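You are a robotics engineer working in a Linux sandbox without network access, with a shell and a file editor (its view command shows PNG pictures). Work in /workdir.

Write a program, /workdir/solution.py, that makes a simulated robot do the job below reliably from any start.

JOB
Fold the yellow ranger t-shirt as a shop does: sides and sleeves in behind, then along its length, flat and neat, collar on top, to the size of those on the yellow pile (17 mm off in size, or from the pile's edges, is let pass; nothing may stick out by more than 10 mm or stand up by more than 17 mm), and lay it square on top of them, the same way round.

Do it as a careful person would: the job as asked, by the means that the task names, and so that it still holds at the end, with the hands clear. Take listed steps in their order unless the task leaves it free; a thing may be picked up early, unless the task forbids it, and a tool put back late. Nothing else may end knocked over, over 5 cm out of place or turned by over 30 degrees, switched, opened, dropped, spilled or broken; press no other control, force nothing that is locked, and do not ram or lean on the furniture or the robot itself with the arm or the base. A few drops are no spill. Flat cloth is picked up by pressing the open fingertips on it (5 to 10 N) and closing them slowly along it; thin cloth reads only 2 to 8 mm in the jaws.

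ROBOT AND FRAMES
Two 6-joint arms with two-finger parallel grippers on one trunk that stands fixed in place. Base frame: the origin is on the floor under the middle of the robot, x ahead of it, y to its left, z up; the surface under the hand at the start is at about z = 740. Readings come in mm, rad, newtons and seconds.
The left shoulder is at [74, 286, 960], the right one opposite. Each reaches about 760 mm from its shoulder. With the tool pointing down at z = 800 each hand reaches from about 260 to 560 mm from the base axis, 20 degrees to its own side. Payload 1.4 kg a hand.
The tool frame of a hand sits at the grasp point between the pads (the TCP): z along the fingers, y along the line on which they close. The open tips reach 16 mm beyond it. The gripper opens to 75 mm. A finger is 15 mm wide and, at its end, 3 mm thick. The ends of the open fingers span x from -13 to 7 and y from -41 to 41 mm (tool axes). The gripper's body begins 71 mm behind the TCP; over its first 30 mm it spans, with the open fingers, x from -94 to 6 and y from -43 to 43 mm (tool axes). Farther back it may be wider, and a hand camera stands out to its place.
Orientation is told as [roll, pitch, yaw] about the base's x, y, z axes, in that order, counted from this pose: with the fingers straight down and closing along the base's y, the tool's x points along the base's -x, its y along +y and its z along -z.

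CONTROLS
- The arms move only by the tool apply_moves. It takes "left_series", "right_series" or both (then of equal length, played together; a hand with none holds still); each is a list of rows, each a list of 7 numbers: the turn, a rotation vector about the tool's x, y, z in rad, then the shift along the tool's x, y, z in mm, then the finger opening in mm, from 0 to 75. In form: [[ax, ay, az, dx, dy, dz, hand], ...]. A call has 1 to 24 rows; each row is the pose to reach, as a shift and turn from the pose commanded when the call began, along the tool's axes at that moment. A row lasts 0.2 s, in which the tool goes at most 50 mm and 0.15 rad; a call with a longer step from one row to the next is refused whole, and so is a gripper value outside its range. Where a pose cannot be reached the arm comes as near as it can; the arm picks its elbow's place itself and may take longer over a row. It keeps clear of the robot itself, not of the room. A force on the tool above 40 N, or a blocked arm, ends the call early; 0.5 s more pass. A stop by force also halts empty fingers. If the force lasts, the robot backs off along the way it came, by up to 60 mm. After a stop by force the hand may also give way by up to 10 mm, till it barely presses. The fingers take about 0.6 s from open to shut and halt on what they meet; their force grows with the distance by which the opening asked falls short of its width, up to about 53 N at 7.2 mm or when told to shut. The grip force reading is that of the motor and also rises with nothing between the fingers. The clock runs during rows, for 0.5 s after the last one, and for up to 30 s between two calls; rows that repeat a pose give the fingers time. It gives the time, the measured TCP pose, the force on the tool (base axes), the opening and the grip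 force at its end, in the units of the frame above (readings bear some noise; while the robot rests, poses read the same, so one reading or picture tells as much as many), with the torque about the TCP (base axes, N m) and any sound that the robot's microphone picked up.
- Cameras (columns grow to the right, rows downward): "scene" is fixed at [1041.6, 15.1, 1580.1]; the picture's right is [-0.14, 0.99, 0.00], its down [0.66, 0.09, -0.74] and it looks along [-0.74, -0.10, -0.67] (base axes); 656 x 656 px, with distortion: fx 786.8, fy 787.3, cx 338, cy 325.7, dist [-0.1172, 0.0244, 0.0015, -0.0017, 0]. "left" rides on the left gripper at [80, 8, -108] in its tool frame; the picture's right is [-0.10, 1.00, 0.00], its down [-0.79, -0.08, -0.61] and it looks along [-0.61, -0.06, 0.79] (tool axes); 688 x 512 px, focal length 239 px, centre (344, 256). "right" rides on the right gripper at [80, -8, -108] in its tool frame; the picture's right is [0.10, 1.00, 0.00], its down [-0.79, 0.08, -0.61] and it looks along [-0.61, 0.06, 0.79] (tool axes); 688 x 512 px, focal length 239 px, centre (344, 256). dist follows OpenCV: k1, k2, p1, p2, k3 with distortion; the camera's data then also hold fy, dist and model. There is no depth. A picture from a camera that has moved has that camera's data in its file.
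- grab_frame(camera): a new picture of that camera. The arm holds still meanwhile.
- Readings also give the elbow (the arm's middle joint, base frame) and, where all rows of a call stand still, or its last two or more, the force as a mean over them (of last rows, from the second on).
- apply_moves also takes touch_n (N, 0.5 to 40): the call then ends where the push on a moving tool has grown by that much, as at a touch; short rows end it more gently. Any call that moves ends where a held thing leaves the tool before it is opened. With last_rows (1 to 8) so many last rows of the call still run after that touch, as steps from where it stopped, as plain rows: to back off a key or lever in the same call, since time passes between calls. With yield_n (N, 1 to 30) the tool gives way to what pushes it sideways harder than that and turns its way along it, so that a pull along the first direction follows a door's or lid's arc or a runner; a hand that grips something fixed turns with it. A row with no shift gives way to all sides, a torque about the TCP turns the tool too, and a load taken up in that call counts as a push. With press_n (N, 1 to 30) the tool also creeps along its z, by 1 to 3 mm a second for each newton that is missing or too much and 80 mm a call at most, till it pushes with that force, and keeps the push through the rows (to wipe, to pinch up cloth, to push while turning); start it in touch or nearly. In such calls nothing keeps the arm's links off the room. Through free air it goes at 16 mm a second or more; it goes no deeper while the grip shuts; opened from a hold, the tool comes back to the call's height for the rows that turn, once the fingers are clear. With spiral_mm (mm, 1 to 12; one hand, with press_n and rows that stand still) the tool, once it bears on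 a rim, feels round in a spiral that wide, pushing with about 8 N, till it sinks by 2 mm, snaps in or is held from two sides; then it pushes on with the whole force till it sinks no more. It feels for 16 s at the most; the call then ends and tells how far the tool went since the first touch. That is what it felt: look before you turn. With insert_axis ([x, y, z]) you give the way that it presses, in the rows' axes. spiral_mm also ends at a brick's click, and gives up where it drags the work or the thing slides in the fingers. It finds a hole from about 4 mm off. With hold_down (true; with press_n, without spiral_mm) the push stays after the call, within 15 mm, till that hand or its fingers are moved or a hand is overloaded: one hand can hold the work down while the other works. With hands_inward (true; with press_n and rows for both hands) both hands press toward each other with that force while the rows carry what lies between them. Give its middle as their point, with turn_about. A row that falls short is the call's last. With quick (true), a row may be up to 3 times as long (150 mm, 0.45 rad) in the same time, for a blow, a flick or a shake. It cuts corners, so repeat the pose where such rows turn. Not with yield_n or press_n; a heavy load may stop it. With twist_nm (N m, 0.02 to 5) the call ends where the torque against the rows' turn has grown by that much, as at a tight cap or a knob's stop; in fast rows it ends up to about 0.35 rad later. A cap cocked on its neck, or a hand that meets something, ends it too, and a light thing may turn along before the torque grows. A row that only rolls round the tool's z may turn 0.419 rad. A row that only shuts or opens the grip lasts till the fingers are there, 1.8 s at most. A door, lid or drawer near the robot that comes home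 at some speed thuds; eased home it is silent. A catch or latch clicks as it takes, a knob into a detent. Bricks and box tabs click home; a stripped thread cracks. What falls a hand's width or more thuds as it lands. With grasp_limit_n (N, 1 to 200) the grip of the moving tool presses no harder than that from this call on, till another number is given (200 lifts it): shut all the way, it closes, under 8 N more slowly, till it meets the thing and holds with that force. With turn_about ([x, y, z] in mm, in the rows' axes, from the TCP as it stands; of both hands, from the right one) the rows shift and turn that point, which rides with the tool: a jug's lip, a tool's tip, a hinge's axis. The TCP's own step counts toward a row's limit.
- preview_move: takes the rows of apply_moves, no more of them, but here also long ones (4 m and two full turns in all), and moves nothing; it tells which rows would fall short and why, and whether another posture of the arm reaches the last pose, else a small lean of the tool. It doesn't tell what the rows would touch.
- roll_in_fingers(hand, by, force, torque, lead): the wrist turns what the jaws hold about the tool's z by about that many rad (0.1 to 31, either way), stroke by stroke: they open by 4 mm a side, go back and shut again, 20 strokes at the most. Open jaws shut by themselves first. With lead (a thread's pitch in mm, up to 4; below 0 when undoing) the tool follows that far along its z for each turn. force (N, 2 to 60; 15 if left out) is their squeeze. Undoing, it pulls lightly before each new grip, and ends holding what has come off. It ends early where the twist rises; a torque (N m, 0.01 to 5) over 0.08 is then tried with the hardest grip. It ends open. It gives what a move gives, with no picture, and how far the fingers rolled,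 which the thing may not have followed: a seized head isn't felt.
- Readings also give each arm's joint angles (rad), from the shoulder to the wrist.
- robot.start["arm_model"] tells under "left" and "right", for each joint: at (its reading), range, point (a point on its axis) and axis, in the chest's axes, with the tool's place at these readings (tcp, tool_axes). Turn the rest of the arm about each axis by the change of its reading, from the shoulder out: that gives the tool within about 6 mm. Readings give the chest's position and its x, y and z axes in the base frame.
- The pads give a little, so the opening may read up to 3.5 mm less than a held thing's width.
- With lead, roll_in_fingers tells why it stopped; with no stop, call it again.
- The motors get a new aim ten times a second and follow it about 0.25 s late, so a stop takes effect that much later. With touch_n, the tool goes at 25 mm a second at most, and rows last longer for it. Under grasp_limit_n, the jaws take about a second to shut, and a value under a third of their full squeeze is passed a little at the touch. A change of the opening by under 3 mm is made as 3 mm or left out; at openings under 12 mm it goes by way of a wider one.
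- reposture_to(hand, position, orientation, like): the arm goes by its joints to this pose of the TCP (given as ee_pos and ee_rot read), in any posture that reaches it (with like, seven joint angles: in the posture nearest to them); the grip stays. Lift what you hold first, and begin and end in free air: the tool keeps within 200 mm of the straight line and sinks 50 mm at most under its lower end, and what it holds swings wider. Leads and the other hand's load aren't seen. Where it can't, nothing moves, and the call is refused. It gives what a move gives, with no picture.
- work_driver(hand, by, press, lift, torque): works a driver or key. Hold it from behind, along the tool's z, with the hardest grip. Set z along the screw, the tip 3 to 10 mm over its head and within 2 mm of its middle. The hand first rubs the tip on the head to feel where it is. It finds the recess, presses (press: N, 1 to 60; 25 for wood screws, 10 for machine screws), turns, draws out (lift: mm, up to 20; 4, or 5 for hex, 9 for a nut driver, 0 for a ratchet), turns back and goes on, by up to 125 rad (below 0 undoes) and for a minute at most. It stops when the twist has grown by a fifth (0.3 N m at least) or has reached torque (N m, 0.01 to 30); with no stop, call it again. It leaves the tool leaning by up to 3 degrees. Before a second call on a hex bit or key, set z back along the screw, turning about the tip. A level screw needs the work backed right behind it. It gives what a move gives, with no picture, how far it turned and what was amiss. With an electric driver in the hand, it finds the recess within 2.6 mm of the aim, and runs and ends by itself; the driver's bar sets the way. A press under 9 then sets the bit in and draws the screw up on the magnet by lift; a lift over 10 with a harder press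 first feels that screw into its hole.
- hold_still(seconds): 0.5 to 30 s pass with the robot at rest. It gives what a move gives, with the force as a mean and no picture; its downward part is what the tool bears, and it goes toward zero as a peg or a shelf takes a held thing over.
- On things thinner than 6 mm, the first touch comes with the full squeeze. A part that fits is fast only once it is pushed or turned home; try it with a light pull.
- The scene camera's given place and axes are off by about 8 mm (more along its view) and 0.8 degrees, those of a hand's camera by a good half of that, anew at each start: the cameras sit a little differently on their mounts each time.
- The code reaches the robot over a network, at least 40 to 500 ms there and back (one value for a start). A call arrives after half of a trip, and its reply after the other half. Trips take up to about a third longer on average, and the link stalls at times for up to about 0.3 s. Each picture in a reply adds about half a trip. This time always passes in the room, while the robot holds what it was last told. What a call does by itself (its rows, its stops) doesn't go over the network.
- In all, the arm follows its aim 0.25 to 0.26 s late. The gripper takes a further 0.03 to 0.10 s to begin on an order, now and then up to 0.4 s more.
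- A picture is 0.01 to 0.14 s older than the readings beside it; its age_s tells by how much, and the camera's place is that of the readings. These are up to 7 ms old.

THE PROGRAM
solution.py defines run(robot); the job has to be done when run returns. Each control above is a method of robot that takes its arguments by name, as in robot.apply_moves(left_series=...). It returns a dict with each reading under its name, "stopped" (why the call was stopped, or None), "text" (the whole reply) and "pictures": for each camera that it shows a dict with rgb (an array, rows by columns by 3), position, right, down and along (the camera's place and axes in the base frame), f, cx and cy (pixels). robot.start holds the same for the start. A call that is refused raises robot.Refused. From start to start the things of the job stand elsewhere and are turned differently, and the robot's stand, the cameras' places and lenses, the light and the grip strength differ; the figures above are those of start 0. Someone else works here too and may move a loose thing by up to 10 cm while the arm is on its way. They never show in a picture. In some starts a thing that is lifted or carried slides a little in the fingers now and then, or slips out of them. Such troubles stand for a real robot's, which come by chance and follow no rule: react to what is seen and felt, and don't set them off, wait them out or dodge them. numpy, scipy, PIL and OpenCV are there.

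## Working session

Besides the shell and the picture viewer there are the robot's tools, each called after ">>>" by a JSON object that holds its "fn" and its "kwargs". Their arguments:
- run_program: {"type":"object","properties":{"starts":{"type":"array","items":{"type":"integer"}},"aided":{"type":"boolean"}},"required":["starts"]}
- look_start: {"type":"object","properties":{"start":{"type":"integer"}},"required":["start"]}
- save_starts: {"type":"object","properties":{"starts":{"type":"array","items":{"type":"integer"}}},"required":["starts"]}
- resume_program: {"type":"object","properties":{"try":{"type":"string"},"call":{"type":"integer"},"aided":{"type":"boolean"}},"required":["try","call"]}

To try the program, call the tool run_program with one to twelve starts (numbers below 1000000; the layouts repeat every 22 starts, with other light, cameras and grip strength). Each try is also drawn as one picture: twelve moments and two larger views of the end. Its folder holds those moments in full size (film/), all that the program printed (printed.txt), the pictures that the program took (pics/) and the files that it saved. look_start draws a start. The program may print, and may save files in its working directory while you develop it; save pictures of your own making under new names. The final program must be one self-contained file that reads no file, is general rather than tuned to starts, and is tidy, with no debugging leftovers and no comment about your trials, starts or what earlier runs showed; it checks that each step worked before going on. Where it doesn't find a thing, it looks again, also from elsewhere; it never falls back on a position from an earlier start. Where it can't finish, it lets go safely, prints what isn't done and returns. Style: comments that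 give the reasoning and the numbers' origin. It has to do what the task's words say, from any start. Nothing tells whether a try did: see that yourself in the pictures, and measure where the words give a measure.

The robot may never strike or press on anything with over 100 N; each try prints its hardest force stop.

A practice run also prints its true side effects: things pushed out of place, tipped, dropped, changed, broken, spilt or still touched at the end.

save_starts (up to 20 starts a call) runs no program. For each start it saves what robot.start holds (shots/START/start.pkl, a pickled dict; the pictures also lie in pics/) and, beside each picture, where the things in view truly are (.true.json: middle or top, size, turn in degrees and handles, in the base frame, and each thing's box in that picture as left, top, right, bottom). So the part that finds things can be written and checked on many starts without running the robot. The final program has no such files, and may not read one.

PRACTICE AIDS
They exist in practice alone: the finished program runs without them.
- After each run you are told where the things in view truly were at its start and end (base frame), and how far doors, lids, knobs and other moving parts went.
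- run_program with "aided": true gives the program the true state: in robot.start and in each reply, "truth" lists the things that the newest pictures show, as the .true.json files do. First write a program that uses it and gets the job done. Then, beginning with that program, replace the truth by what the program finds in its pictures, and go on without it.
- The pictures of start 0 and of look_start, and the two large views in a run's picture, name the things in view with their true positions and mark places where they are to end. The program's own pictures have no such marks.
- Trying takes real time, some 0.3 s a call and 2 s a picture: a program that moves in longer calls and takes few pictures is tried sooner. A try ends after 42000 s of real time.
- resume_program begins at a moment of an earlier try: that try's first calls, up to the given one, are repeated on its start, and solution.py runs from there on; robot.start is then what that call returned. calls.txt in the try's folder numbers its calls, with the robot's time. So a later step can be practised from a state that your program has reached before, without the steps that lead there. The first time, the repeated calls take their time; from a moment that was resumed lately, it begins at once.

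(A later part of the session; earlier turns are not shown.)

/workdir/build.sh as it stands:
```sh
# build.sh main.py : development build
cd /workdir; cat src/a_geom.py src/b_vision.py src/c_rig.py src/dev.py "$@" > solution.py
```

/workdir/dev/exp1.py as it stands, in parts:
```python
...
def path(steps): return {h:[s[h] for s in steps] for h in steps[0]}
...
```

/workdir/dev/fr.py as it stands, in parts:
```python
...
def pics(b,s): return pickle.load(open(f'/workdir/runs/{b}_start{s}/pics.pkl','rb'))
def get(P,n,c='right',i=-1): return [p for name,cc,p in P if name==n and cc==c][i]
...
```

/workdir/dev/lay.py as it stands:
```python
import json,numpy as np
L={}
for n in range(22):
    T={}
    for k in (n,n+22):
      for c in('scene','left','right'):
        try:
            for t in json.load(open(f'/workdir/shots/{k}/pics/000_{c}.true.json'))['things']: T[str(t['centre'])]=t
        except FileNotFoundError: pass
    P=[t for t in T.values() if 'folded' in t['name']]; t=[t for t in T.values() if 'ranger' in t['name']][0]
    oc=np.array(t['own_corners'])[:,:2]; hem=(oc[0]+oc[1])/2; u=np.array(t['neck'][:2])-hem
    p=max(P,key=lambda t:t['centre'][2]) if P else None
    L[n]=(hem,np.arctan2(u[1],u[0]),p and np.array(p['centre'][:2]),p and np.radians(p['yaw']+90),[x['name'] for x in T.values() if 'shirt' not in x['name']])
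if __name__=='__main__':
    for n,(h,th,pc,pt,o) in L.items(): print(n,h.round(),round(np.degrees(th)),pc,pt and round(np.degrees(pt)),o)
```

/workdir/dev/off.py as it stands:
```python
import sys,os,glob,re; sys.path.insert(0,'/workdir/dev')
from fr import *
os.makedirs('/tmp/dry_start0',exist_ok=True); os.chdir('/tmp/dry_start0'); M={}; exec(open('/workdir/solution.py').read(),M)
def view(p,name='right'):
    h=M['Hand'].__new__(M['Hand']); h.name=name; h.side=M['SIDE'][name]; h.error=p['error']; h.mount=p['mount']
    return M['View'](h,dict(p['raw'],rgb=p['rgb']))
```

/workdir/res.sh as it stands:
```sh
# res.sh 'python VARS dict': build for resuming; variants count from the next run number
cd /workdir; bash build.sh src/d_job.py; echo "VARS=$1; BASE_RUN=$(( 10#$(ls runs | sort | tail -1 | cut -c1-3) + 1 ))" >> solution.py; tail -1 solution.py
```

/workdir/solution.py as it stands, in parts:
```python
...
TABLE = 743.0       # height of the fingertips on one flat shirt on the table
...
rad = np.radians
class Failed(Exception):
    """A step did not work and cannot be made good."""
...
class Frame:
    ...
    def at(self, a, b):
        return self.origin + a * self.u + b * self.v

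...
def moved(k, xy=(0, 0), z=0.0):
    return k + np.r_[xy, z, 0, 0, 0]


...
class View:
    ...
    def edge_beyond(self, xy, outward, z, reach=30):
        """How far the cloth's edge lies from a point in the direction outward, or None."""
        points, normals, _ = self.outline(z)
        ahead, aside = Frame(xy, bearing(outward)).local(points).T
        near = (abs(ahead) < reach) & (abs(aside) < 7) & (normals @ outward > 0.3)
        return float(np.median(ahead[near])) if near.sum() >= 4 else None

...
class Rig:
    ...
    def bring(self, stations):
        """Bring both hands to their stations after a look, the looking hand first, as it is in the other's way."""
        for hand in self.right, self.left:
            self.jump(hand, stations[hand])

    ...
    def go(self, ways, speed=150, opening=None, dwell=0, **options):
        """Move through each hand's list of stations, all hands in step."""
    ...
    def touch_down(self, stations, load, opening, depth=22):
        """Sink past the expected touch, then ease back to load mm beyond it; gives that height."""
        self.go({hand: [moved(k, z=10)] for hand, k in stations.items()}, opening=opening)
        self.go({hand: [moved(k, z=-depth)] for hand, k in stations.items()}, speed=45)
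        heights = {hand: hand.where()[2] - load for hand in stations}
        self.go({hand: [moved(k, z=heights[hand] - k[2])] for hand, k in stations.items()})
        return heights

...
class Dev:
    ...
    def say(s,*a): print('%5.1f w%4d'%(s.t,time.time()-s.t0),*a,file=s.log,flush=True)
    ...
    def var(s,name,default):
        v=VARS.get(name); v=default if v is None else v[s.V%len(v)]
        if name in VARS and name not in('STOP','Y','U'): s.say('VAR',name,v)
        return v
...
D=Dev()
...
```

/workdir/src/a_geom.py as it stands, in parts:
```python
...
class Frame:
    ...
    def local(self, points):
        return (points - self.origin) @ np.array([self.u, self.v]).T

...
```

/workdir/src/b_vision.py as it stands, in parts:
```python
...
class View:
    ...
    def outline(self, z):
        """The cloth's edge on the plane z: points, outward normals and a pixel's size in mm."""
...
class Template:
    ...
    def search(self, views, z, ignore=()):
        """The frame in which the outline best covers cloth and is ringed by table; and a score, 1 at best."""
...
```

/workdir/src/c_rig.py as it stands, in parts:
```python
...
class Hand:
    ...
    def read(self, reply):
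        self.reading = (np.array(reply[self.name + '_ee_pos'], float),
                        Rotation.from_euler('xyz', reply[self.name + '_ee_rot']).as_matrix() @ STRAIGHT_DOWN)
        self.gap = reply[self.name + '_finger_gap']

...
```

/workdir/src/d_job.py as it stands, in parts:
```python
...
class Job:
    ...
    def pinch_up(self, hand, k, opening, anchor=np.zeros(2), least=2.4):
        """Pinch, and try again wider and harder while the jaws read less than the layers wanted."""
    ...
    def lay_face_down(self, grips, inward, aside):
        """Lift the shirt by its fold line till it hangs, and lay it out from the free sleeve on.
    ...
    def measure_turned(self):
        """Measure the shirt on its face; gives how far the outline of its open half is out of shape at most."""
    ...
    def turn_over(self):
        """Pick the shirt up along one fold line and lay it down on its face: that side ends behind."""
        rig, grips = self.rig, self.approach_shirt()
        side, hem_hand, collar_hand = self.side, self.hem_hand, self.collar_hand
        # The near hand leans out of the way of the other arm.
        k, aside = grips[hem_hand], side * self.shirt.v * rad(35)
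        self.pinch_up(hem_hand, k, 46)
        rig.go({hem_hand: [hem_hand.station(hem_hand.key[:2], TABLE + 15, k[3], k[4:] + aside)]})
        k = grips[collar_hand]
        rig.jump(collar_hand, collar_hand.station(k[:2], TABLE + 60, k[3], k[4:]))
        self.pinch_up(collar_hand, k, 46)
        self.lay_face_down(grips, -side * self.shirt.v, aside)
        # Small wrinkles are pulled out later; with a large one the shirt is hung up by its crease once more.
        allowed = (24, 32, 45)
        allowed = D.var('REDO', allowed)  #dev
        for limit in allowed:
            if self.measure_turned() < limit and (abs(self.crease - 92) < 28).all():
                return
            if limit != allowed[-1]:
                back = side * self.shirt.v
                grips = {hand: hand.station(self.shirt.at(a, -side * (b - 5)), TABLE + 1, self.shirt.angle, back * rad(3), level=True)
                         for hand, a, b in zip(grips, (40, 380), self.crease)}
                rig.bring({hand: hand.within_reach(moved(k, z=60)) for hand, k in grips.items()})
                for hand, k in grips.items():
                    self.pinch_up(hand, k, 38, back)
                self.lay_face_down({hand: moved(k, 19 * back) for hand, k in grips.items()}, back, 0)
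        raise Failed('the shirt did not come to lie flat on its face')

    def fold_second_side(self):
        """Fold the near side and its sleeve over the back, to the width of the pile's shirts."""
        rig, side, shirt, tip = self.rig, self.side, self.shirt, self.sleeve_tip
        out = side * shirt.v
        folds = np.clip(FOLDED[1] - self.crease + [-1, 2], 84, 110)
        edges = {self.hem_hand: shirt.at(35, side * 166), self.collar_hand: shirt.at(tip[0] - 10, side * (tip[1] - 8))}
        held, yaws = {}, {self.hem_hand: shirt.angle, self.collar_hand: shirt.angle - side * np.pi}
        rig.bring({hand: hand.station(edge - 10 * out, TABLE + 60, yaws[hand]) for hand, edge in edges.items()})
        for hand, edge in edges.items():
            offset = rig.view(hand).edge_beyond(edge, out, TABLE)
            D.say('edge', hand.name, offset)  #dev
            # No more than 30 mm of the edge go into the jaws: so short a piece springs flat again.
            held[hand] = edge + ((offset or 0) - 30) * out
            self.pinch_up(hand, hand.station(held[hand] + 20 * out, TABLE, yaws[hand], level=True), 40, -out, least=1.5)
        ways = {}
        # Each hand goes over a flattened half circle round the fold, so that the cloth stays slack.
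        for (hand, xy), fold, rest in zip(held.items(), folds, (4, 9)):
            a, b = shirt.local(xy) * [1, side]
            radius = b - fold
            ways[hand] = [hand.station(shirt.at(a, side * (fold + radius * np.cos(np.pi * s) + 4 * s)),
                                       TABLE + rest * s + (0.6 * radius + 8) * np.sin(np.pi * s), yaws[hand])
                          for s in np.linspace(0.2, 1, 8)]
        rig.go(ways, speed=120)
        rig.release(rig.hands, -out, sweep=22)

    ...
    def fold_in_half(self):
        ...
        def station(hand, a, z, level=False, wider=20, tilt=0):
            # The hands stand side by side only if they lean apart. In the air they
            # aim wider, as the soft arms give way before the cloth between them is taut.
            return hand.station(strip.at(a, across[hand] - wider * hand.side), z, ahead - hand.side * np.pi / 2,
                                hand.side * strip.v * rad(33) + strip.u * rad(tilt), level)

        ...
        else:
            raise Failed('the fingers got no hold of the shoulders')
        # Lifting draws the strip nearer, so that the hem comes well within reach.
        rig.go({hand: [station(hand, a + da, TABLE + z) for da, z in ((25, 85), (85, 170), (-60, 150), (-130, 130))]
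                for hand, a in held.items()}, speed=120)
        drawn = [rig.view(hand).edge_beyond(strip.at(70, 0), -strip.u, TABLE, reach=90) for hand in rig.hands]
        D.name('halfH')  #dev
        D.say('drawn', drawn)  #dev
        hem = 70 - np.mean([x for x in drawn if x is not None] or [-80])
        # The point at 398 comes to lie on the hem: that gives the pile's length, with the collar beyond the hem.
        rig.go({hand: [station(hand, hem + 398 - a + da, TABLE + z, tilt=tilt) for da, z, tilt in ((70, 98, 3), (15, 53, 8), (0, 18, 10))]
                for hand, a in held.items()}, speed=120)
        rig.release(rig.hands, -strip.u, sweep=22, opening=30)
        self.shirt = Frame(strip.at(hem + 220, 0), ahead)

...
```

```bash
cd /workdir && python3 - <<'E'
import sys; sys.path.insert(0,'/workdir/dev')
from off import *
out=[]
for d in glob.glob('/workdir/runs/04[1-3]_start*')+glob.glob('/workdir/runs/037_start*'):
    b,s=re.search(r'(\d+)_start(\d+)',d).groups(); T=open(d+'/log.txt').read(); l=re.search(r' side (-?1) (.*)',T); sd=int(l[1]); n=[int(float(x)) for x in re.findall(r'-?\d+\.',l[2])]
    x,y,t=map(float,re.findall(r'after S \((\S+),(\S+) (\S+)\)',T)[-1]); F=M['Frame']((x,y),np.radians(t))
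    q=F.local(view(get(pics(b,s),'S')).outline(745)[0])*[1,sd]; tp=M['SPREAD'].points; tp=tp[tp[:,1]>30]
    dist=M['cKDTree'](q).query(tp)[0]; sh=re.search(r'shirt \((\S+),(\S+) (\S+)\)',T).groups()
    f=re.search(r'first \[ *(\S+) +(\S+?) *\]',T).groups()
    out.append((int(s)%22,sd,sh[0],sh[2],n[0],n[2],'|',n[5],n[7],round(np.hypot(n[8],n[9])),'hem',round(dist[tp[:,0]<200].max()),'top',round(dist[tp[:,0]>200].max()),*f))
for o in sorted(out): print(*o)
E
```

```text
0 1 206 5.3 60 5 | 380 5 32 hem 4 top 13 89. 91.
0 1 209 5.7 60 6 | 380 6 32 hem 11 top 16 73. 87.
0 1 210 5.9 60 6 | 380 6 32 hem 27 top 20 76. 93.
1 1 270 11.8 40 12 | 380 12 32 hem 3 top 8 95. 90.
1 1 270 11.8 40 12 | 380 12 32 hem 5 top 12 92. 87.
1 1 272 11.8 40 12 | 380 12 32 hem 4 top 11 nan 93.
2 1 180 -5.8 50 -6 | 380 -6 20 hem 3 top 8 88. 84.
2 1 183 -5.7 50 -6 | 380 -6 20 hem 13 top 11 94. 84.
3 -1 215 -7.6 40 -8 | 380 -8 20 hem 8 top 8 98. 80.
3 -1 216 -8.2 40 -8 | 380 -8 20 hem 7 top 10 97. 83.
4 1 193 1.2 50 1 | 380 1 28 hem 6 top 10 93. 82.
4 1 193 1.3 50 1 | 380 1 28 hem 5 top 17 98. 87.
4 1 194 0.7 50 1 | 380 1 28 hem 5 top 12 87. 85.
5 -1 224 -11.7 40 -12 | 380 -12 16 hem 8 top 9 100. 85.
5 -1 225 -11.8 40 -12 | 380 -12 16 hem 5 top 14 100. 86.
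6 -1 177 1.5 40 2 | 380 2 12 hem 7 top 10 94. 83.
6 -1 178 1.5 40 2 | 380 2 12 hem 5 top 8 99. 90.
7 1 296 14.8 40 15 | 365 15 32 hem 3 top 12 91. 88.
7 1 297 14.9 40 15 | 365 15 32 hem 3 top 10 90. 88.
7 1 297 15.1 40 15 | 365 15 32 hem 4 top 9 94. 89.
8 1 266 7.0 40 7 | 380 7 24 hem 6 top 12 89. 85.
8 1 266 7.2 40 7 | 380 7 24 hem 6 top 12 98. 82.
9 -1 269 -16.3 40 -16 | 380 -16 24 hem 3 top 10 95. 82.
9 -1 270 -16.4 40 -16 | 380 -16 24 hem 5 top 9 97. 84.
9 -1 270 -16.4 40 -16 | 380 -16 24 hem 9 top 12 95. 80.
9 -1 270 -16.5 40 -16 | 380 -16 24 hem 9 top 21 92. 76.
10 -1 313 -9.8 40 -10 | 380 -10 32 hem 4 top 11 99. 83.
11 1 295 15.2 40 15 | 380 15 28 hem 5 top 10 99. 84.
11 1 295 15.6 40 16 | 380 16 28 hem 6 top 13 93. 83.
12 -1 202 -3.7 40 -4 | 380 -4 32 hem 11 top 26 104. 82.
13 1 272 10.7 40 11 | 380 11 28 hem 4 top 12 99. 88.
13 1 273 11.1 40 11 | 380 11 27 hem 5 top 11 100. 88.
14 1 313 10.6 40 11 | 380 11 32 hem 3 top 9 89. 85.
14 1 314 10.8 40 11 | 380 11 32 hem 4 top 9 92. 89.
15 1 188 2.7 70 3 | 380 3 32 hem 56 top 7 85. 85.
15 1 189 2.6 70 3 | 365 3 32 hem 33 top 15 89. 88.
15 1 189 2.8 70 3 | 365 3 32 hem 15 top 18 85. 87.
16 1 257 10.0 60 40 | 380 10 20 hem 9 top 15 71. 77.
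17 1 224 -4.0 40 -4 | 380 -4 24 hem 8 top 10 92. 88.
17 1 225 -3.9 40 -4 | 380 -4 24 hem 8 top 9 98. 82.
19 -1 312 -4.7 40 -5 | 350 -5 32 hem 8 top 9 99. 86.
19 -1 313 -4.8 40 -5 | 350 -5 32 hem 8 top 34 103. 87.
19 -1 313 -4.9 40 -5 | 350 -5 32 hem 6 top 52 99. 95.
20 1 281 25.6 40 26 | 380 26 36 hem 3 top 10 87. 92.
20 1 286 25.9 40 25 | 350 25 32 hem 3 top 8 95. 90.
21 -1 184 3.4 60 3 | 380 3 24 hem 25 top 11 102. 83.
21 -1 185 3.0 60 3 | 380 3 24 hem 16 top 7 100. 81.
21 -1 186 3.2 60 3 | 380 3 24 hem 17 top 7 98. 82.
```

```bash
cd /workdir && cat > dev/ed.py <<'E'
class Ed:
    def __init__(e,p): e.p='/workdir/src/'+p; e.s=open(e.p).read()
    def rep(e,a,b):
        assert e.s.count(a)==1,(e.s.count(a),a); e.s=e.s.replace(a,b)
    def cut(e,a,b,new=''):
        i=e.s.index(a); j=e.s.index(b,i) if b else len(e.s); e.s=e.s[:i]+new+e.s[j:]
    def save(e): open(e.p,'w').write(e.s)
E
python3 - <<'E'
import sys; sys.path.insert(0,'/workdir/dev'); from ed import Ed
e=Ed('d_job.py')
e.cut("        # Small wrinkles are pulled out later","    def fold_second_side",'''        # Small wrinkles are pulled out by the later folds. The limit eases as the tries run out.
        limits = (24, 32, 45)
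        limits = D.var('REDO', limits)  #dev
        for tries, limit in enumerate(limits):
            if tries:
                self.lay_again()
            if self.measure_turned() < limit and (abs(self.crease - 92) < 28).all():
                return
        raise Failed('the shirt did not come to lie flat on its face')

    def lay_again(self):
        """Hang the turned shirt up by its crease, so that its wrinkles fall out, and lay it down anew."""
        rig, shirt, back = self.rig, self.shirt, self.side * self.shirt.v
        edges = {hand: shirt.at(a, -self.side * b)
                 for hand, a, b in zip((self.hem_hand, self.collar_hand), (40, 380), self.crease)}

        def stations(inside, heights):
            return {hand: hand.station(edge + inside * back, heights[hand], shirt.angle) for hand, edge in edges.items()}

        # The crease lies too far out for a level pinch, so two fingertips draw it nearer first.
        rig.bring(stations(20, dict.fromkeys(edges, TABLE + 60)))
        heights = rig.touch_down(stations(20, dict.fromkeys(edges, TABLE + 3)), load=10, opening=13)
        rig.go({hand: [k] for hand, k in stations(125, heights).items()}, speed=120)
        rig.go({hand: [k] for hand, k in stations(115, dict.fromkeys(edges, TABLE + 60)).items()})
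        grips = {}
        for hand, edge in edges.items():
            edge = edge + 100 * back
            edge = edge - (rig.view(hand).edge_beyond(edge, -back, TABLE + 2, reach=60) or 0) * back
            D.say('edge', hand.name, (edge - edges[hand]) @ back)  #dev
            k = hand.station(edge + 6 * back, TABLE + 1, shirt.angle, back * rad(3), level=True)
            self.pinch_up(hand, k, 38, back)
            grips[hand] = moved(k, 19 * back)
        self.lay_face_down(grips, back, 0)

''')
e.rep("""        hem = 70 - np.mean([x for x in drawn if x is not None] or [-80])""","""        hem = 70 - np.mean([x for x in drawn if x is not None] or [-80])""")
e.save()
E
bash build.sh src/d_job.py;  echo "VARS={'REDO':[(-1,32,45)]}" >> solution.py;  python3 dev/fake.py 0 3 14 19 2>&1 | cut -c1-400
```

```text
The shirt lies folded on the pile.
-- 0 t 263 []
The shirt lies folded on the pile.
-- 3 t 259 ['40. l -0.05 4 [ 171.  220. 1108.] [-80.  35. -26.]', '80. l -0.05 4 [ 171.  220. 1108.] [-80.  35. -26.]']
The shirt lies folded on the pile.
-- 14 t 238 []
The shirt lies folded on the pile.
-- 19 t 262 ['38. r -0.1 s [ 696. -165.  782.] [-5. 36. -3.]']
```

```bash
cd /workdir; ls; ls src dev; wc -l src/*.py; cat res.sh build.sh; cat src/d_job.py
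```

```text
build.sh
callno.sh
dev
pics
res.sh
runs
shots
solution.py
src
start0
dev:
S.py
all2_left.png
all2_right.png
all_left.png
all_right.png
all_scene.png
back.py
both.sh
cal.pkl
crop.py
d_job_020.py
dock.py
e.py
ed.py
exp1.py
exp2.py
exp3.py
exp4.py
exp5.py
exp5a.py
exp6.py
fake.py
far.py
fr.py
glob1.py
glob2.py
glob3.py
gs.py
hem.py
hm.py
hp.py
hw.py
kin.py
lay.py
ld.py
lg.sh
lib0.py
lib1.py
load.py
m.png
m1.png
m2.png
m3.png
mont.py
off.py
ortho.py
plan.py
q.sh
r.py
reach2.py
reach3.py
reach4.py
s.py
sc.py
src_err.py
st.py
stiff.py
sum.sh
sv.py
t1.py
t2.py
t3.py
t4.py
t5.py
t6.py
t7.py
t8.py
tab.py
tab2.py
tab3.py
te.py
tr.sh
two.py
v.py
vis.py

src:
a_geom.py
b_vision.py
c_rig.py
c_rig_043.py
d_job.py
d_job_024.py
d_job_026.py
d_job_027.py
d_job_028.py
d_job_032.py
d_job_035.py
d_job_037.py
d_job_038.py
d_job_040.py
d_job_041.py
d_job_043.py
dev.py
hybrid.py
lab.py
look_test.py
prev_test.py
push_test.py
stiff_test.py
   171 src/a_geom.py
   263 src/b_vision.py
   264 src/c_rig.py
   291 src/c_rig_043.py
   585 src/d_job.py
   387 src/d_job_024.py
   412 src/d_job_026.py
   458 src/d_job_027.py
   452 src/d_job_028.py
   452 src/d_job_032.py
   458 src/d_job_035.py
   446 src/d_job_037.py
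   447 src/d_job_038.py
   459 src/d_job_040.py
   474 src/d_job_041.py
   466 src/d_job_043.py
    93 src/dev.py
    96 src/hybrid.py
    43 src/lab.py
    16 src/look_test.py
    14 src/prev_test.py
   458 src/push_test.py
   454 src/stiff_test.py
  7659 total
# res.sh 'python VARS dict': build for resuming; variants count from the next run number
cd /workdir; bash build.sh src/d_job.py; echo "VARS=$1; BASE_RUN=$(( 10#$(ls runs | sort | tail -1 | cut -c1-3) + 1 ))" >> solution.py; tail -1 solution.py
# build.sh main.py : development build
cd /workdir; cat src/a_geom.py src/b_vision.py src/c_rig.py src/dev.py "$@" > solution.py
# ----------------------------------------------------------------------- job

def jaws(hand, frame, place, z, opening=0, share=1):
    """The station that holds a packet's side, with its lower fingertip at a place in the frame.

    The hand leans 55 degrees, which leaves the cloth almost level, and points 55 degrees
    inward, which keeps its camera clear of the packet and of the trunk."""
    k = np.r_[frame.at(*place), z, frame.angle, unit(frame.angle - hand.side * rad(55)) * rad(55) * share]
    k[:3] -= hand.side * pose_of(k)[1][:, 1] * opening / 2
    return k


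class Job:
    def __init__(self, robot):
        self.rig = Rig(robot)
        self.views = [View(hand, robot.start['pictures'][hand.name]) for hand in self.rig.hands]
        self.pile = self.home = None
        self.pile_top = PILE_TOP

    # ---- finding things

    def find_shirt(self):
        """Find the spread shirt, and calibrate both hands on it."""
        rig = self.rig
        guess = SPREAD.search(self.views[:2], TABLE)[0].at(220, 0)
        for spot in (np.clip(guess, (380, -200), (540, 200)), (450, 0), (450, 200), (450, -200)):
            for hand in rig.hands:
                hand.recalibrate(NO_ERROR)
            views = [rig.look(hand, np.array(spot, float), rad(-75 * hand.side)) for hand in rig.hands]
            shirt, score = SPREAD.search(views, TABLE)
            D.say('search', shirt, score)  #dev
            if score < 0.5:
                continue
            shirt = calibrate(views, shirt)
            # Views from several sides and heights tell the joints' offsets apart.
            for hand in rig.hands[::-1]:
                for a, b, yaw, distance in ((200, 0, 45, 440), (60, 120, 10, 270), (320, 150, -60, 270)):
                    views.append(rig.look(hand, shirt.at(a, b * hand.side), rad(yaw * hand.side), distance))
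            shirt = calibrate(views, shirt)
            outlines = [view.outline(TABLE)[:2] for view in views]
            seen = SPREAD.fit(shirt, *map(np.vstack, zip(*outlines)), reach=())[1]
            # A view that disagrees means that the shirt was moved meanwhile.
            agree = min(SPREAD.agreement(shirt, *outline) for outline in outlines)
            D.say('shirt', shirt, 'seen', seen, 'agree', agree)  #dev
            if seen > 0.85 and agree > 0.6:
                self.shirt, self.views = shirt, self.views[:2] + views
                self.taken = shirt.world((SHIRT - [220, 0]) * 1.1 + [220, 0])
                return
        raise Failed('the spread shirt was not found')

    def find_pile(self, expected=None):
        """Find the pile and the way its collars point, if need be near the frame expected for its middle."""
        z, ignore = self.pile_top - 12, [self.taken]
        spot = (expected or ON_PILE.search(self.views, z, ignore)[0]).origin
        for spot, yaw in ((spot, 0), (spot, -50), ((400, -450), 50), ((400, -650), 0)):
            view = self.rig.look(self.rig.right, np.array(spot, float), rad(yaw), 380, z)
            rough, score = ON_PILE.search([view], z, ignore)
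            if score > 0.5 and norm(rough.origin - spot) > 40:
                view = self.rig.look(self.rig.right, rough.origin, rad(yaw), 380, z)
                rough, score = ON_PILE.search([view], z, ignore)
            printed = view.print_middle(rough.origin, self.pile_top)
            D.say('pile search', rough, score, printed)  #dev
            if score < 0.6 or printed is None:
                continue
            points, normals, _ = view.outline(z)
            near = (abs(rough.local(points)) < 140).all(1) & ((normals * (points - rough.origin)).sum(1) > 50)
            try:
                pile = Oblong(points[near], normals[near], rough.angle)
                # The print lies off the middle, away from the collar.
                pile = Oblong(points[near], normals[near], expected.angle if expected else bearing(pile.middle.origin - printed))
            except Failed:
                continue
            D.say('pile', pile, pile.local(printed).round())  #dev
            if (abs([pile.length, pile.width] - FOLDED) < 32).all():
                self.pile, self.printed = pile, printed
                return
        raise Failed('no neat pile is to be seen')

    def find_things(self):
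        self.find_shirt()
        self.find_pile()

    def shirt_edge(self, view, z, xy, reach):
        """Points and normals of the cloth's edge round a place, without those of the pile."""
        points, normals, _ = view.outline(z)
        off_pile = np.ones(len(points), bool)
        for height in (TABLE, (TABLE + PILE_TOP) / 2, PILE_TOP):
            q = self.pile.local(view.on_plane(view.edge, height)) - [FOLDED[0] / 2, 0]
            off_pile &= (abs(q) > FOLDED / 2 + 15).any(1)
        keep = off_pile & (norm(points - xy) < reach)
        return points[keep], normals[keep]

    def measure(self, name, expected, length, z, looks):
        """The outline of the strip or the packet, which must have about that length and the pile's width.

        Each group of looks, (hand, yaw), is judged together; the next is for looking again."""
        xy = expected.at(length / 2, 0)
        for group in looks:
            edges = [self.shirt_edge(self.rig.look(hand, xy, yaw, z=z), z, xy, length / 2 + 120) for hand, yaw in group]
            try:
                found = Oblong(*map(np.vstack, zip(*edges)), expected.angle)
                if len(edges) > 1: D.say('each', [Oblong(*e, expected.angle) for e in edges])  #dev
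            except Failed:
                continue
            D.say(name, found, [(round(found.side_at(a, 1)), round(found.side_at(a, -1))) for a in (40, length / 2, length - 50)])  #dev
            if abs(found.length - length) < 45 and abs(found.width - FOLDED[1]) < 45:
                return found
            xy = found.middle.origin
        raise Failed('the folded shirt has not come out in shape')

    def measure_strip(self):
        yaw = (self.shirt.angle - rad(30)) % np.pi - rad(60)
        return self.measure('strip', self.shirt, 430, TABLE + 5, [[(self.rig.right, yaw)], [(self.rig.left, -yaw)]])

    def measure_packet(self):
        # A thick packet looks skewed from one side, so both hands look.
        looks = [[(hand, -hand.side * rad(yaw)) for hand in self.rig.hands] for yaw in (30, -20)]
        return self.measure('packet', self.shirt, 215, TABLE + 10, looks)

    # ---- folding

    def fold_line(self, side):
        """The least awkward grips on one side's fold line: their strain, side, and a station for each hand."""
        rig, shirt = self.rig, self.shirt
        total, grips = 0, {}
        # Each hand grips as near its end of the line, as square to it and as upright as it can.
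        for hand, places in zip((rig.right, rig.left)[::side], ((40, 50, 60, 70), (380, 365, 350, 335))):
            options = []
            for a, twist, lean in product(places, rad([0, 15, 30]), rad(np.arange(-24, 41, 4))):
                yaw = shirt.angle + side * twist
                k = np.r_[shirt.at(a, side * FOLD_LINE), TABLE, yaw, lean * unit(yaw)]
                beyond = -min(0, hand.slack(k), hand.clearance(moved(k, z=-25)))
                options.append((abs(a - places[0]) / 100 + twist + 2 * lean**2 + 20 * beyond, k))
            strain, grips[hand] = min(options, key=lambda option: option[0])
            total += strain
        return total, side, grips

    def pinch_up(self, hand, k, opening, anchor=np.zeros(2), least=2.4):
        """Pinch, and try again wider and harder while the jaws read less than the layers wanted."""
        for more in range(4):
            self.rig.pinch({hand: k}, opening + 3 * more, anchor, press=7 + more)
            if hand.gap >= least:
                return
            self.rig.play({hand: [(hand.key, opening)] * 2})
        raise Failed('the fingers got no hold of the cloth')

    def approach_shirt(self):
        """Choose the first fold line and bring the hem's hand over it, making sure that the shirt still lies there."""
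        rig = self.rig
        for _ in range(3):
            _, self.side, grips = min(map(self.fold_line, (1, -1)))
            self.hem_hand, self.collar_hand = hand, _ = grips
            D.say('side', self.side, [(self.shirt.local(k[:2]).round(), np.degrees(k[3:]).round()) for k in grips.values()])  #dev
            k = grips[hand]
            rig.park(self.collar_hand)
            rig.jump(hand, hand.station(k[:2], TABLE + 60, k[3], k[4:]))
            points, normals = self.shirt_edge(rig.view(hand), TABLE, k[:2], 350)
            D.say('THERE', len(points), np.mean(SPREAD.match(self.shirt, points, normals)[0] < 15))  #dev
            if np.sum(SPREAD.match(self.shirt, points, normals)[0] < 15) > 0.5 * len(points):
                return grips
            self.find_things()
        raise Failed('the shirt does not stay where it was seen')

    def lay_face_down(self, grips, inward, aside):
        """Lift the shirt by its fold line till it hangs, and lay it out from the free sleeve on.

        It is laid across the table, where both hands reach all of it."""
        rig, shirt, side = self.rig, self.shirt, self.side
        a_hem, a_collar = (shirt.local(k[:2])[0] for k in grips.values())
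        half, middle = (a_collar - a_hem) / 2, sum(grips.values())[:2] / 2
        pile_edge = max(self.pile.at(a, FOLDED[1] / 2)[1] for a in (0, FOLDED[0]))
        self.work_y = max(0, pile_edge + 272)
        angle = rad(80) * side
        laid = Frame(np.array([490, self.work_y + 5]) - 215 * unit(angle), angle)
        back = side * laid.v
        # The jaws hold 23 mm of cloth, which fall outward when they open.
        end = laid.at(a_hem + half, 0) - back * (FOLD_LINE - 23)
        hang = end + 370 * back

        def both(steps):
            ways = {hand: [] for hand in grips}
            for xy, share, height in steps:
                yaw = shirt.angle + share * (angle - shirt.angle)
                if 0 < share < 1:
                    # The hem hangs down beside its hand, and must not brush the trunk's beam.
                    xy = np.maximum(xy, [BEAM_EDGE[0] + 45 + (half + a_hem) * np.cos(yaw), -np.inf])
                for hand, end_a, lean in zip(grips, (-half - 3 * share, half + 3 * share),
                                             ((grips[self.hem_hand][4:] + aside) * (1 - share), np.zeros(2))):
                    ways[hand].append(hand.station(xy + end_a * unit(yaw), TABLE + height,
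                                                   grips[hand][3] + yaw - shirt.angle, lean))
            return ways

        rig.go(both([(middle + 10 * inward, 0, 50), (middle + 40 * inward, 0.15, 180),
                     ((middle + hang) / 2 + 25 * inward, 0.55, 320), (hang - 45 * back, 0.9, 365), (hang, 1, 365)]),
               speed=170, dwell=2)
        D.say('held', *[hand.gap for hand in grips]); D.shot(rig, 'hangS', 'scene')  #dev
        holding = min(hand.gap for hand in grips) > 1
        rig.go(both([(hang + (end + 15 * back - hang) * s, 1, 10 + 310 * (1 - s)) for s in (0.1, 0.25, 0.5, 0.75, 1)]
                    + [(end, 1, 3)]))
        rig.release(rig.hands, -back, sweep=12)
        self.shirt = laid
        if not holding:
            raise Failed('the shirt slipped out of the fingers')

    def measure_turned(self):
        """Measure the shirt on its face; gives how far the outline of its open half is out of shape at most."""
        rig, side = self.rig, self.side
        xy = self.shirt.at(215, 140 * side)
        for hand in rig.right, rig.left:
            points, normals = self.shirt_edge(rig.look(hand, xy, self.shirt.angle - side * np.pi / 2, z=TABLE + 2), TABLE + 2, xy, 400)
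            D.name('S')  #dev
            open_half = side * self.shirt.local(points)[:, 1] > -45
            shirt, seen = SPREAD.fit(self.shirt, points[open_half], normals[open_half])
            q, n = shirt.local(points) * [1, side], shirt.local(normals + shirt.origin) * [1, side]
            crease = q[(abs(q[:, 0] - 205) < 185) & (n[:, 1] < -0.7) & (q[:, 1] < 0)]
            sleeve = q[(abs(q[:, 0] - 340) < 60) & (q[:, 1] < 300)]
            if seen > 0.2 and min(len(crease), len(sleeve)) > 15:
                break
        else:
            raise Failed('the turned shirt is not to be seen')
        self.shirt = shirt
        # A finger may hide part of the crease, so the points nearest to each end are taken.
        self.crease = np.array([-np.median(crease[np.argsort(abs(crease[:, 0] - a))[:45], 1]) for a in (70, 340)])
        self.sleeve_tip = sleeve[sleeve[:, 1] > sleeve[:, 1].max() - 4].mean(0)
        out_of_shape = cKDTree(q).query(SPREAD.points[SPREAD.points[:, 1] > 30])[0].max()
        D.say('after S', shirt, 'seen', seen, 'first', np.round(self.crease), 'tip', self.sleeve_tip.round(), 'OUT', round(out_of_shape))  #dev
        return out_of_shape

    def turn_over(self):
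        """Pick the shirt up along one fold line and lay it down on its face: that side ends behind."""
        rig, grips = self.rig, self.approach_shirt()
        side, hem_hand, collar_hand = self.side, self.hem_hand, self.collar_hand
< truncated lines 373-477 >
...    # aim wider, as the soft arms give way before the cloth between them is taut.
            return hand.station(strip.at(a, across[hand] - wider * hand.side), z, ahead - hand.side * np.pi / 2,
                                hand.side * strip.v * rad(33) + strip.u * rad(tilt), level)

        held, empty = {}, rig.hands
        rig.bring({hand: station(hand, 425, TABLE + 60) for hand in rig.hands})
        # One fingertip lands on the shoulder, the other on the table, some 3 mm lower.
        # The hand's true tilt is known to a few degrees only, so further tries vary it.
        for dip, depth in ((4, 32), (2, 42), (8, 36), (0, 38), (5, 48)):
            for hand in empty:
                offset = rig.view(hand).edge_beyond(strip.at(425, across[hand]), strip.u, TABLE + 2)
                D.say('edge', hand.name, offset)  #dev
                held[hand] = 425 + (offset or 0) - depth
            rig.pinch({hand: station(hand, held[hand] + 20, TABLE + 1, level=True, wider=0, tilt=-dip) for hand in empty}, 40, -strip.u)
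            empty = [hand for hand in empty if hand.gap < 1.4]
            if not empty:
                break
            rig.play({hand: [(hand.key, 40)] * 2 for hand in empty})
            rig.go({hand: [moved(hand.key, z=30), station(hand, 425, TABLE + 60)] for hand in empty})
        else:
            raise Failed('the fingers got no hold of the shoulders')
        # Lifting draws the strip nearer, so that the hem comes well within reach.
        rig.go({hand: [station(hand, a + da, TABLE + z) for da, z in ((25, 85), (85, 170), (-60, 150), (-130, 130))]
                for hand, a in held.items()}, speed=120)
        drawn = [rig.view(hand).edge_beyond(strip.at(70, 0), -strip.u, TABLE, reach=90) for hand in rig.hands]
        D.name('halfH')  #dev
        D.say('drawn', drawn)  #dev
        hem = 70 - np.mean([x for x in drawn if x is not None] or [-80])
        # The point at 398 comes to lie on the hem: that gives the pile's length, with the collar beyond the hem.
        rig.go({hand: [station(hand, hem + 398 - a + da, TABLE + z, tilt=tilt) for da, z, tilt in ((70, 98, 3), (15, 53, 8), (0, 18, 10))]
                for hand, a in held.items()}, speed=120)
        rig.release(rig.hands, -strip.u, sweep=22, opening=30)
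        self.shirt = Frame(strip.at(hem + 220, 0), ahead)

    # ---- onto the pile

    def carrying_ease(self, middle):
        """How well both hands reach the packet's sides on a pile with that middle."""
        fold = Frame(middle.at(-107, 0), middle.angle)
        return min(hand.ease([jaws(hand, fold, (HELD_AT, b * hand.side), PILE_TOP + 10, 35) for b in (58, 120)]
                             + [jaws(hand, fold, (80, 55 * hand.side), PILE_TOP + 90)]) for hand in self.rig.hands)

    def choose_dock(self, home, left_limit):
        """The place for the pile's middle that both hands reach after the shortest and straightest push."""
        if self.carrying_ease(home) > 0.08:
            return home
        arcs = [(length + 1200 * slip**2 + 200 * swing**2, length, slip, swing) for length, slip, swing in product(
            range(40, 400, 20), rad(np.arange(-20, 21, 5)), rad(np.arange(-48, 49, 8))) if abs(swing) < length / 220]
        for _, length, slip, swing in sorted(arcs):
            dock = Frame(home.origin + length * perp(unit(home.angle + swing / 2 + slip)), home.angle + swing)
            if dock.origin[0] >= min(home.origin[0], 345) and dock.origin[1] < left_limit and self.carrying_ease(dock) > 0.14:
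                return dock
        raise Failed('the pile cannot be brought within reach of both hands')

    def push_pile(self, end):
        """Push the pile's middle sideways toward a frame, with both open fingers low on its side, and find it again."""
        rig, hand, start = self.rig, self.rig.right, self.pile.middle
        swing = wrap(end.angle - start.angle)
        along, across = Frame(start.origin, start.angle + swing / 2).local(end.origin)
        face = -np.sign(across)
        # The fingers straddle the line on which the table's friction acts; it has a lever of some 80 mm against turning.
        a = np.clip((80**2 * swing + face * FOLDED[1] / 2 * along) / across - 8, -50, 35)

        def beside(way, share, gap=0, z=0):
            now, over = between(start, end, share), 0
            for _ in range(3):
                k = np.r_[now.at(a, face * (FOLDED[1] / 2 - 2 + gap + over)), TABLE + 3 + face + z,
                          now.angle + face * way[0], -face * now.v * way[1]]
                if face < 0:
                    k = hand.within_reach(k)
                # A hand that has to lean over a far pile meets its top edge first.
                over = 55 * max(0, face * k[4:] @ now.v)
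            return moved(k, z=25 * abs(k[4:] @ now.u))

        def reached(way):
            return list(takewhile(lambda share: hand.ease([beside(way, share)]) > -0.02, np.linspace(0, 1, 9)))

        # The fingers' straight edges face the pile as far as the wrist can turn. Their other
        # edges sweep out to the hand's body, so with those the hand leans well back.
        way = (np.pi / 2, 0)
        if face > 0 and max(reached(way), default=0) < min(1, 45 / abs(across)):
            way = (-np.pi / 2, rad(40))
        shares = reached(way)
        if len(shares) < 2:
            raise Failed("the pile's side is out of reach")
        D.say('PUSH', start, end, 'a', round(a), 'way', np.degrees(way), 'to', shares[-1], 'lean', np.degrees(beside(way, 0, 28)[4:]).round())  #dev
        rig.jump(hand, hand.within_reach(beside(way, 0, 28, 100)))
        rig.go({hand: [beside(way, 0, 28, 10)]}, opening=75, speed=100)
        rig.go({hand: [beside(way, 0, 28), beside(way, 0, 5)]}, speed=60)
        # The joints' friction leaves the tips up to a centimetre off in height, and the lowest shirt is only 21 mm thick.
        rise = 0.6 * np.clip((hand.key - hand.where())[2], -8, 8)
        rig.go({hand: [beside(way, share, 0, rise) for share in shares[1:]]}, speed=80)
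        rig.go({hand: [beside(way, shares[-1], 30, 8), hand.within_reach(beside(way, shares[-1], 35, 110))]})
        self.pile.middle = between(start, end, shares[-1])
        self.find_pile(self.pile.middle)
        D.piles('pushed')  #dev

    def bring_pile_near(self):
        """Where both hands cannot reach over the pile, push it nearer for the time being."""
        self.packet = self.measure_packet()
        D.name('H')  #dev
        self.taken = self.packet.world(np.array([(-20, 120), (240, 120), (240, -120), (-20, -120)]))
        self.find_pile(self.pile.middle)
        self.home = self.pile.middle
        # The right hand needs some 90 mm between the two to get low beside the packet.
        dock = self.choose_dock(self.home, self.packet.middle.origin[1] - FOLDED[1] - 96)
        D.say('DOCK', self.home, dock)  #dev
        if dock is not self.home:
            self.push_pile(dock)

    def let_go_sides(self, held, frame, z):
        """The upper finger opens while the lower one stays, then that one is drawn out from under the edge."""
        off = {hand: hand.key - jaws(hand, frame, place, z) for hand, place in held.items()}
        self.rig.play({hand: [(off[hand] + jaws(hand, frame, place, z, width - 8), width) for width in (22, 38, 38)]
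                       for hand, place in held.items()})
        self.rig.go({hand: [hand.within_reach(off[hand] + jaws(hand, frame, place + [0, back * hand.side], z + rise, 30))
                            for back, rise in ((20, 0), (50, 3), (60, 10), (65, 60))] for hand, place in held.items()}, speed=120)

    def grip_side(self, hand):
        """Pinch both halves of one side of the packet; gives the place that is held."""
        rig, packet = self.rig, self.packet
        out = hand.side * packet.v
        edge = packet.at(HELD_AT, packet.side_at(HELD_AT, hand.side))
        # One fingertip lands on the packet, the other on the table, about a centimetre lower.
        for depth, step in ((42, 9), (44, 13), (48, 8), (42, 11)):
            opening = depth + 13
            attitude = hand.station(edge - (depth + 15) * out, TABLE + 20, packet.angle,
                                    -out * np.arctan2(step, opening), level=True)[3:]
            rig.jump(hand, np.r_[edge, TABLE + 70, attitude])
            edge = edge + (rig.view(hand).edge_beyond(edge, out, TABLE + 3) or 0) * out
            rig.pinch({hand: np.r_[edge - (depth - opening / 2) * out, TABLE + 4, attitude]}, opening, -out, step=step)
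            place = packet.local(edge - (depth - 4) * out)
            rig.go({hand: [hand.within_reach(jaws(hand, packet, place, TABLE + z, share=share))
                           for z, share in ((25, 0.5), (40, 0.9))]}, speed=100)
            # This gives the arm a fresh aim, free of what the push has added to it.
            rig.jump(hand, hand.key)
            rig.go({hand: [hand.within_reach(jaws(hand, packet, place, TABLE + 12))]}, speed=100)
            D.say('SIDE', hand.name[0], hand.gap)  #dev
            # The upper half alone reads under 5 mm in the jaws.
            if hand.gap > 4.9:
                return place
            self.let_go_sides({hand: place}, packet, TABLE + 12)
        raise Failed('the fingers got no hold of the folded shirt')

    def lay_on_pile(self):
        """Hang the packet from its sides near the collar, and lay it down on the pile from the fold on.

        It must not be dragged there: the pile's top shirt would go along."""
        rig, packet = self.rig, self.packet
        touch, rest, taut, ahead, bias = 10, 10, 6, -1, 2.5
        touch, rest, taut, ahead, bias = D.var('T', (touch, rest, taut, ahead, bias))  #dev
        rig.park(rig.left)
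        held = {hand: self.grip_side(hand) + [0, taut * hand.side] for hand in (rig.right, rig.left)}
        # The print gives the place of the pile's top shirt best. The left hand, reaching
        # far across, sags back by some 5 mm, which the turn makes up for.
        middle = Frame(self.printed - PRINT_AT * self.pile.u, self.pile.angle - rad(bias))
        self.goal = goal = Frame(middle.at(ahead - packet.length / 2, -sum(held.values())[1] / 2), middle.angle)

        def both(steps):
            return {hand: [hand.within_reach(jaws(hand, between(packet, goal, share), place - [behind, 0], z))
                           for share, behind, z in steps] for hand, place in held.items()}

        high = PILE_TOP + HELD_AT + 30
        rig.go(both([(0, 0, TABLE + 30), (0, 30, TABLE + 110), (0, 80, high), (0.33, 90, high), (0.67, 100, high),
                     (1, HELD_AT - 45, high)]), speed=130, dwell=3)
        D.shot(rig, 'hang', 'scene'); D.say('held', rig.left.gap, rig.right.gap)  #dev
        holding = min(hand.gap for hand in held) > 2
        rig.go(both([(1, (HELD_AT - touch) * s, PILE_TOP + rest + 8 + (HELD_AT - 15) * s) for s in (0.88, 0.7, 0.5, 0.25, 0.1)]), speed=100)
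        miss = {hand: np.clip((hand.key - hand.where())[:3], -8, 8) for hand in held}
        rig.go({hand: [moved(k, 0.7 * miss[hand][:2], 0.5 * miss[hand][2])]
                for hand, (k,) in both([(1, 0, PILE_TOP + rest)]).items()}, speed=60)
        D.say('AT', *[(goal.local(h.where()[:2]) - held[h]).round() for h in rig.hands], *[round(h.where()[2] - PILE_TOP) for h in rig.hands])  #dev
        # A finger that has met the pile early is eased off it.
        rig.go({hand: [moved(hand.key, z=max(0, (hand.where() - hand.key)[2] - 6))] for hand in held})
        self.let_go_sides(held, goal, PILE_TOP + rest)
        self.pile_top += 21
        if not holding:
            raise Failed('the folded shirt slipped out of the fingers')

    def pat_flat(self):
        """Press the air out of the folds with the open fingertips, and see that the pile is still neat."""
        rig, hand = self.rig, self.rig.right
        D.placed(self, 'one')  #dev
        spots = [(a, -55) for a in (166, 118, 70, 22)] + [(a, 55) for a in (22, 70, 118, 166)]
        stations = [moved(hand.station(self.goal.at(a, b), PILE_TOP + 62, self.goal.angle, level=True), z=-62) for a, b in spots]
        rig.jump(hand, moved(stations[0], z=60))
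        rig.go({hand: [moved(k, z=z) for k in stations for z in (50, 20, -2, 20, 50)]}, opening=50, speed=120)
        D.placed(self, 'pat')  #dev
        self.find_pile(self.pile.middle)

    def put_pile_back(self):
        """Push the pile home again, in as many goes as the wrist needs."""
        for _ in range(4):
            if not self.home or self.pile.middle.local(self.home.origin)[1] > -15:
                break
            self.push_pile(self.home)
        D.piles('end')  #dev
        if self.home and norm(self.pile.middle.origin - self.home.origin) > 45:
            raise Failed('the pile is not back in its place')

    def let_go(self):
        """Set down whatever the hands hold, and open them."""
        rig = self.rig
        shut = [hand for hand in rig.hands if hand.opening == 0]
        if shut:
            over_pile = any(norm(hand.key[:2] - self.pile.middle.origin) < 200 for hand in shut)
            z = (self.pile_top if over_pile else TABLE) + 20
            rig.go({hand: [hand.within_reach(moved(hand.key, z=min(0, z - hand.key[2])))] for hand in shut}, speed=80)
            rig.play({hand: [(hand.key, 40)] * 3 for hand in shut})

    def clear_hands(self):
        low = [hand for hand in self.rig.hands if hand.key[2] < self.pile_top + 60]
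        if low:
            self.rig.go({hand: [hand.within_reach(moved(hand.key, z=80))] for hand in low})
        for hand in self.rig.hands:
            self.rig.park(hand)


def carry_out(robot, steps):
    """Do the steps in turn; at the first that fails, say what is left undone."""
    for i, (step, _) in enumerate(steps):
        try:
            if D.skip(step): continue  #dev
            step()
        except (Failed, robot.Refused) as trouble:
            D.say(traceback.format_exc())  #dev
            print('Not done: %s. Reason: %s.' % (', '.join(name for _, name in steps[i:]), trouble))
            return False
    return True


def run(robot):
    job = Job(robot)
    job = D.begin(robot, job)  #dev
    done = carry_out(robot, [
        (job.find_things, 'finding the shirt and the pile'),
        (job.turn_over, 'folding the first side in'),
        (job.fold_second_side, 'folding the second side in'),
        (job.swing_round, 'turning the shirt round'),
        (job.fold_in_half, 'folding it along its length'),
        (job.bring_pile_near, 'getting at the pile'),
        (job.lay_on_pile, 'laying the shirt on the pile'),
        (job.pat_flat, 'leaving it flat and square')])
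    if not done:
        carry_out(robot, [(job.let_go, 'letting go'), (job.clear_hands, 'clearing the hands')])
    done &= carry_out(robot, [(job.put_pile_back, 'putting the pile back')])
    done &= carry_out(robot, [(job.clear_hands, 'clearing the hands')])
    if done:
        print('The shirt lies folded on the pile.')
```

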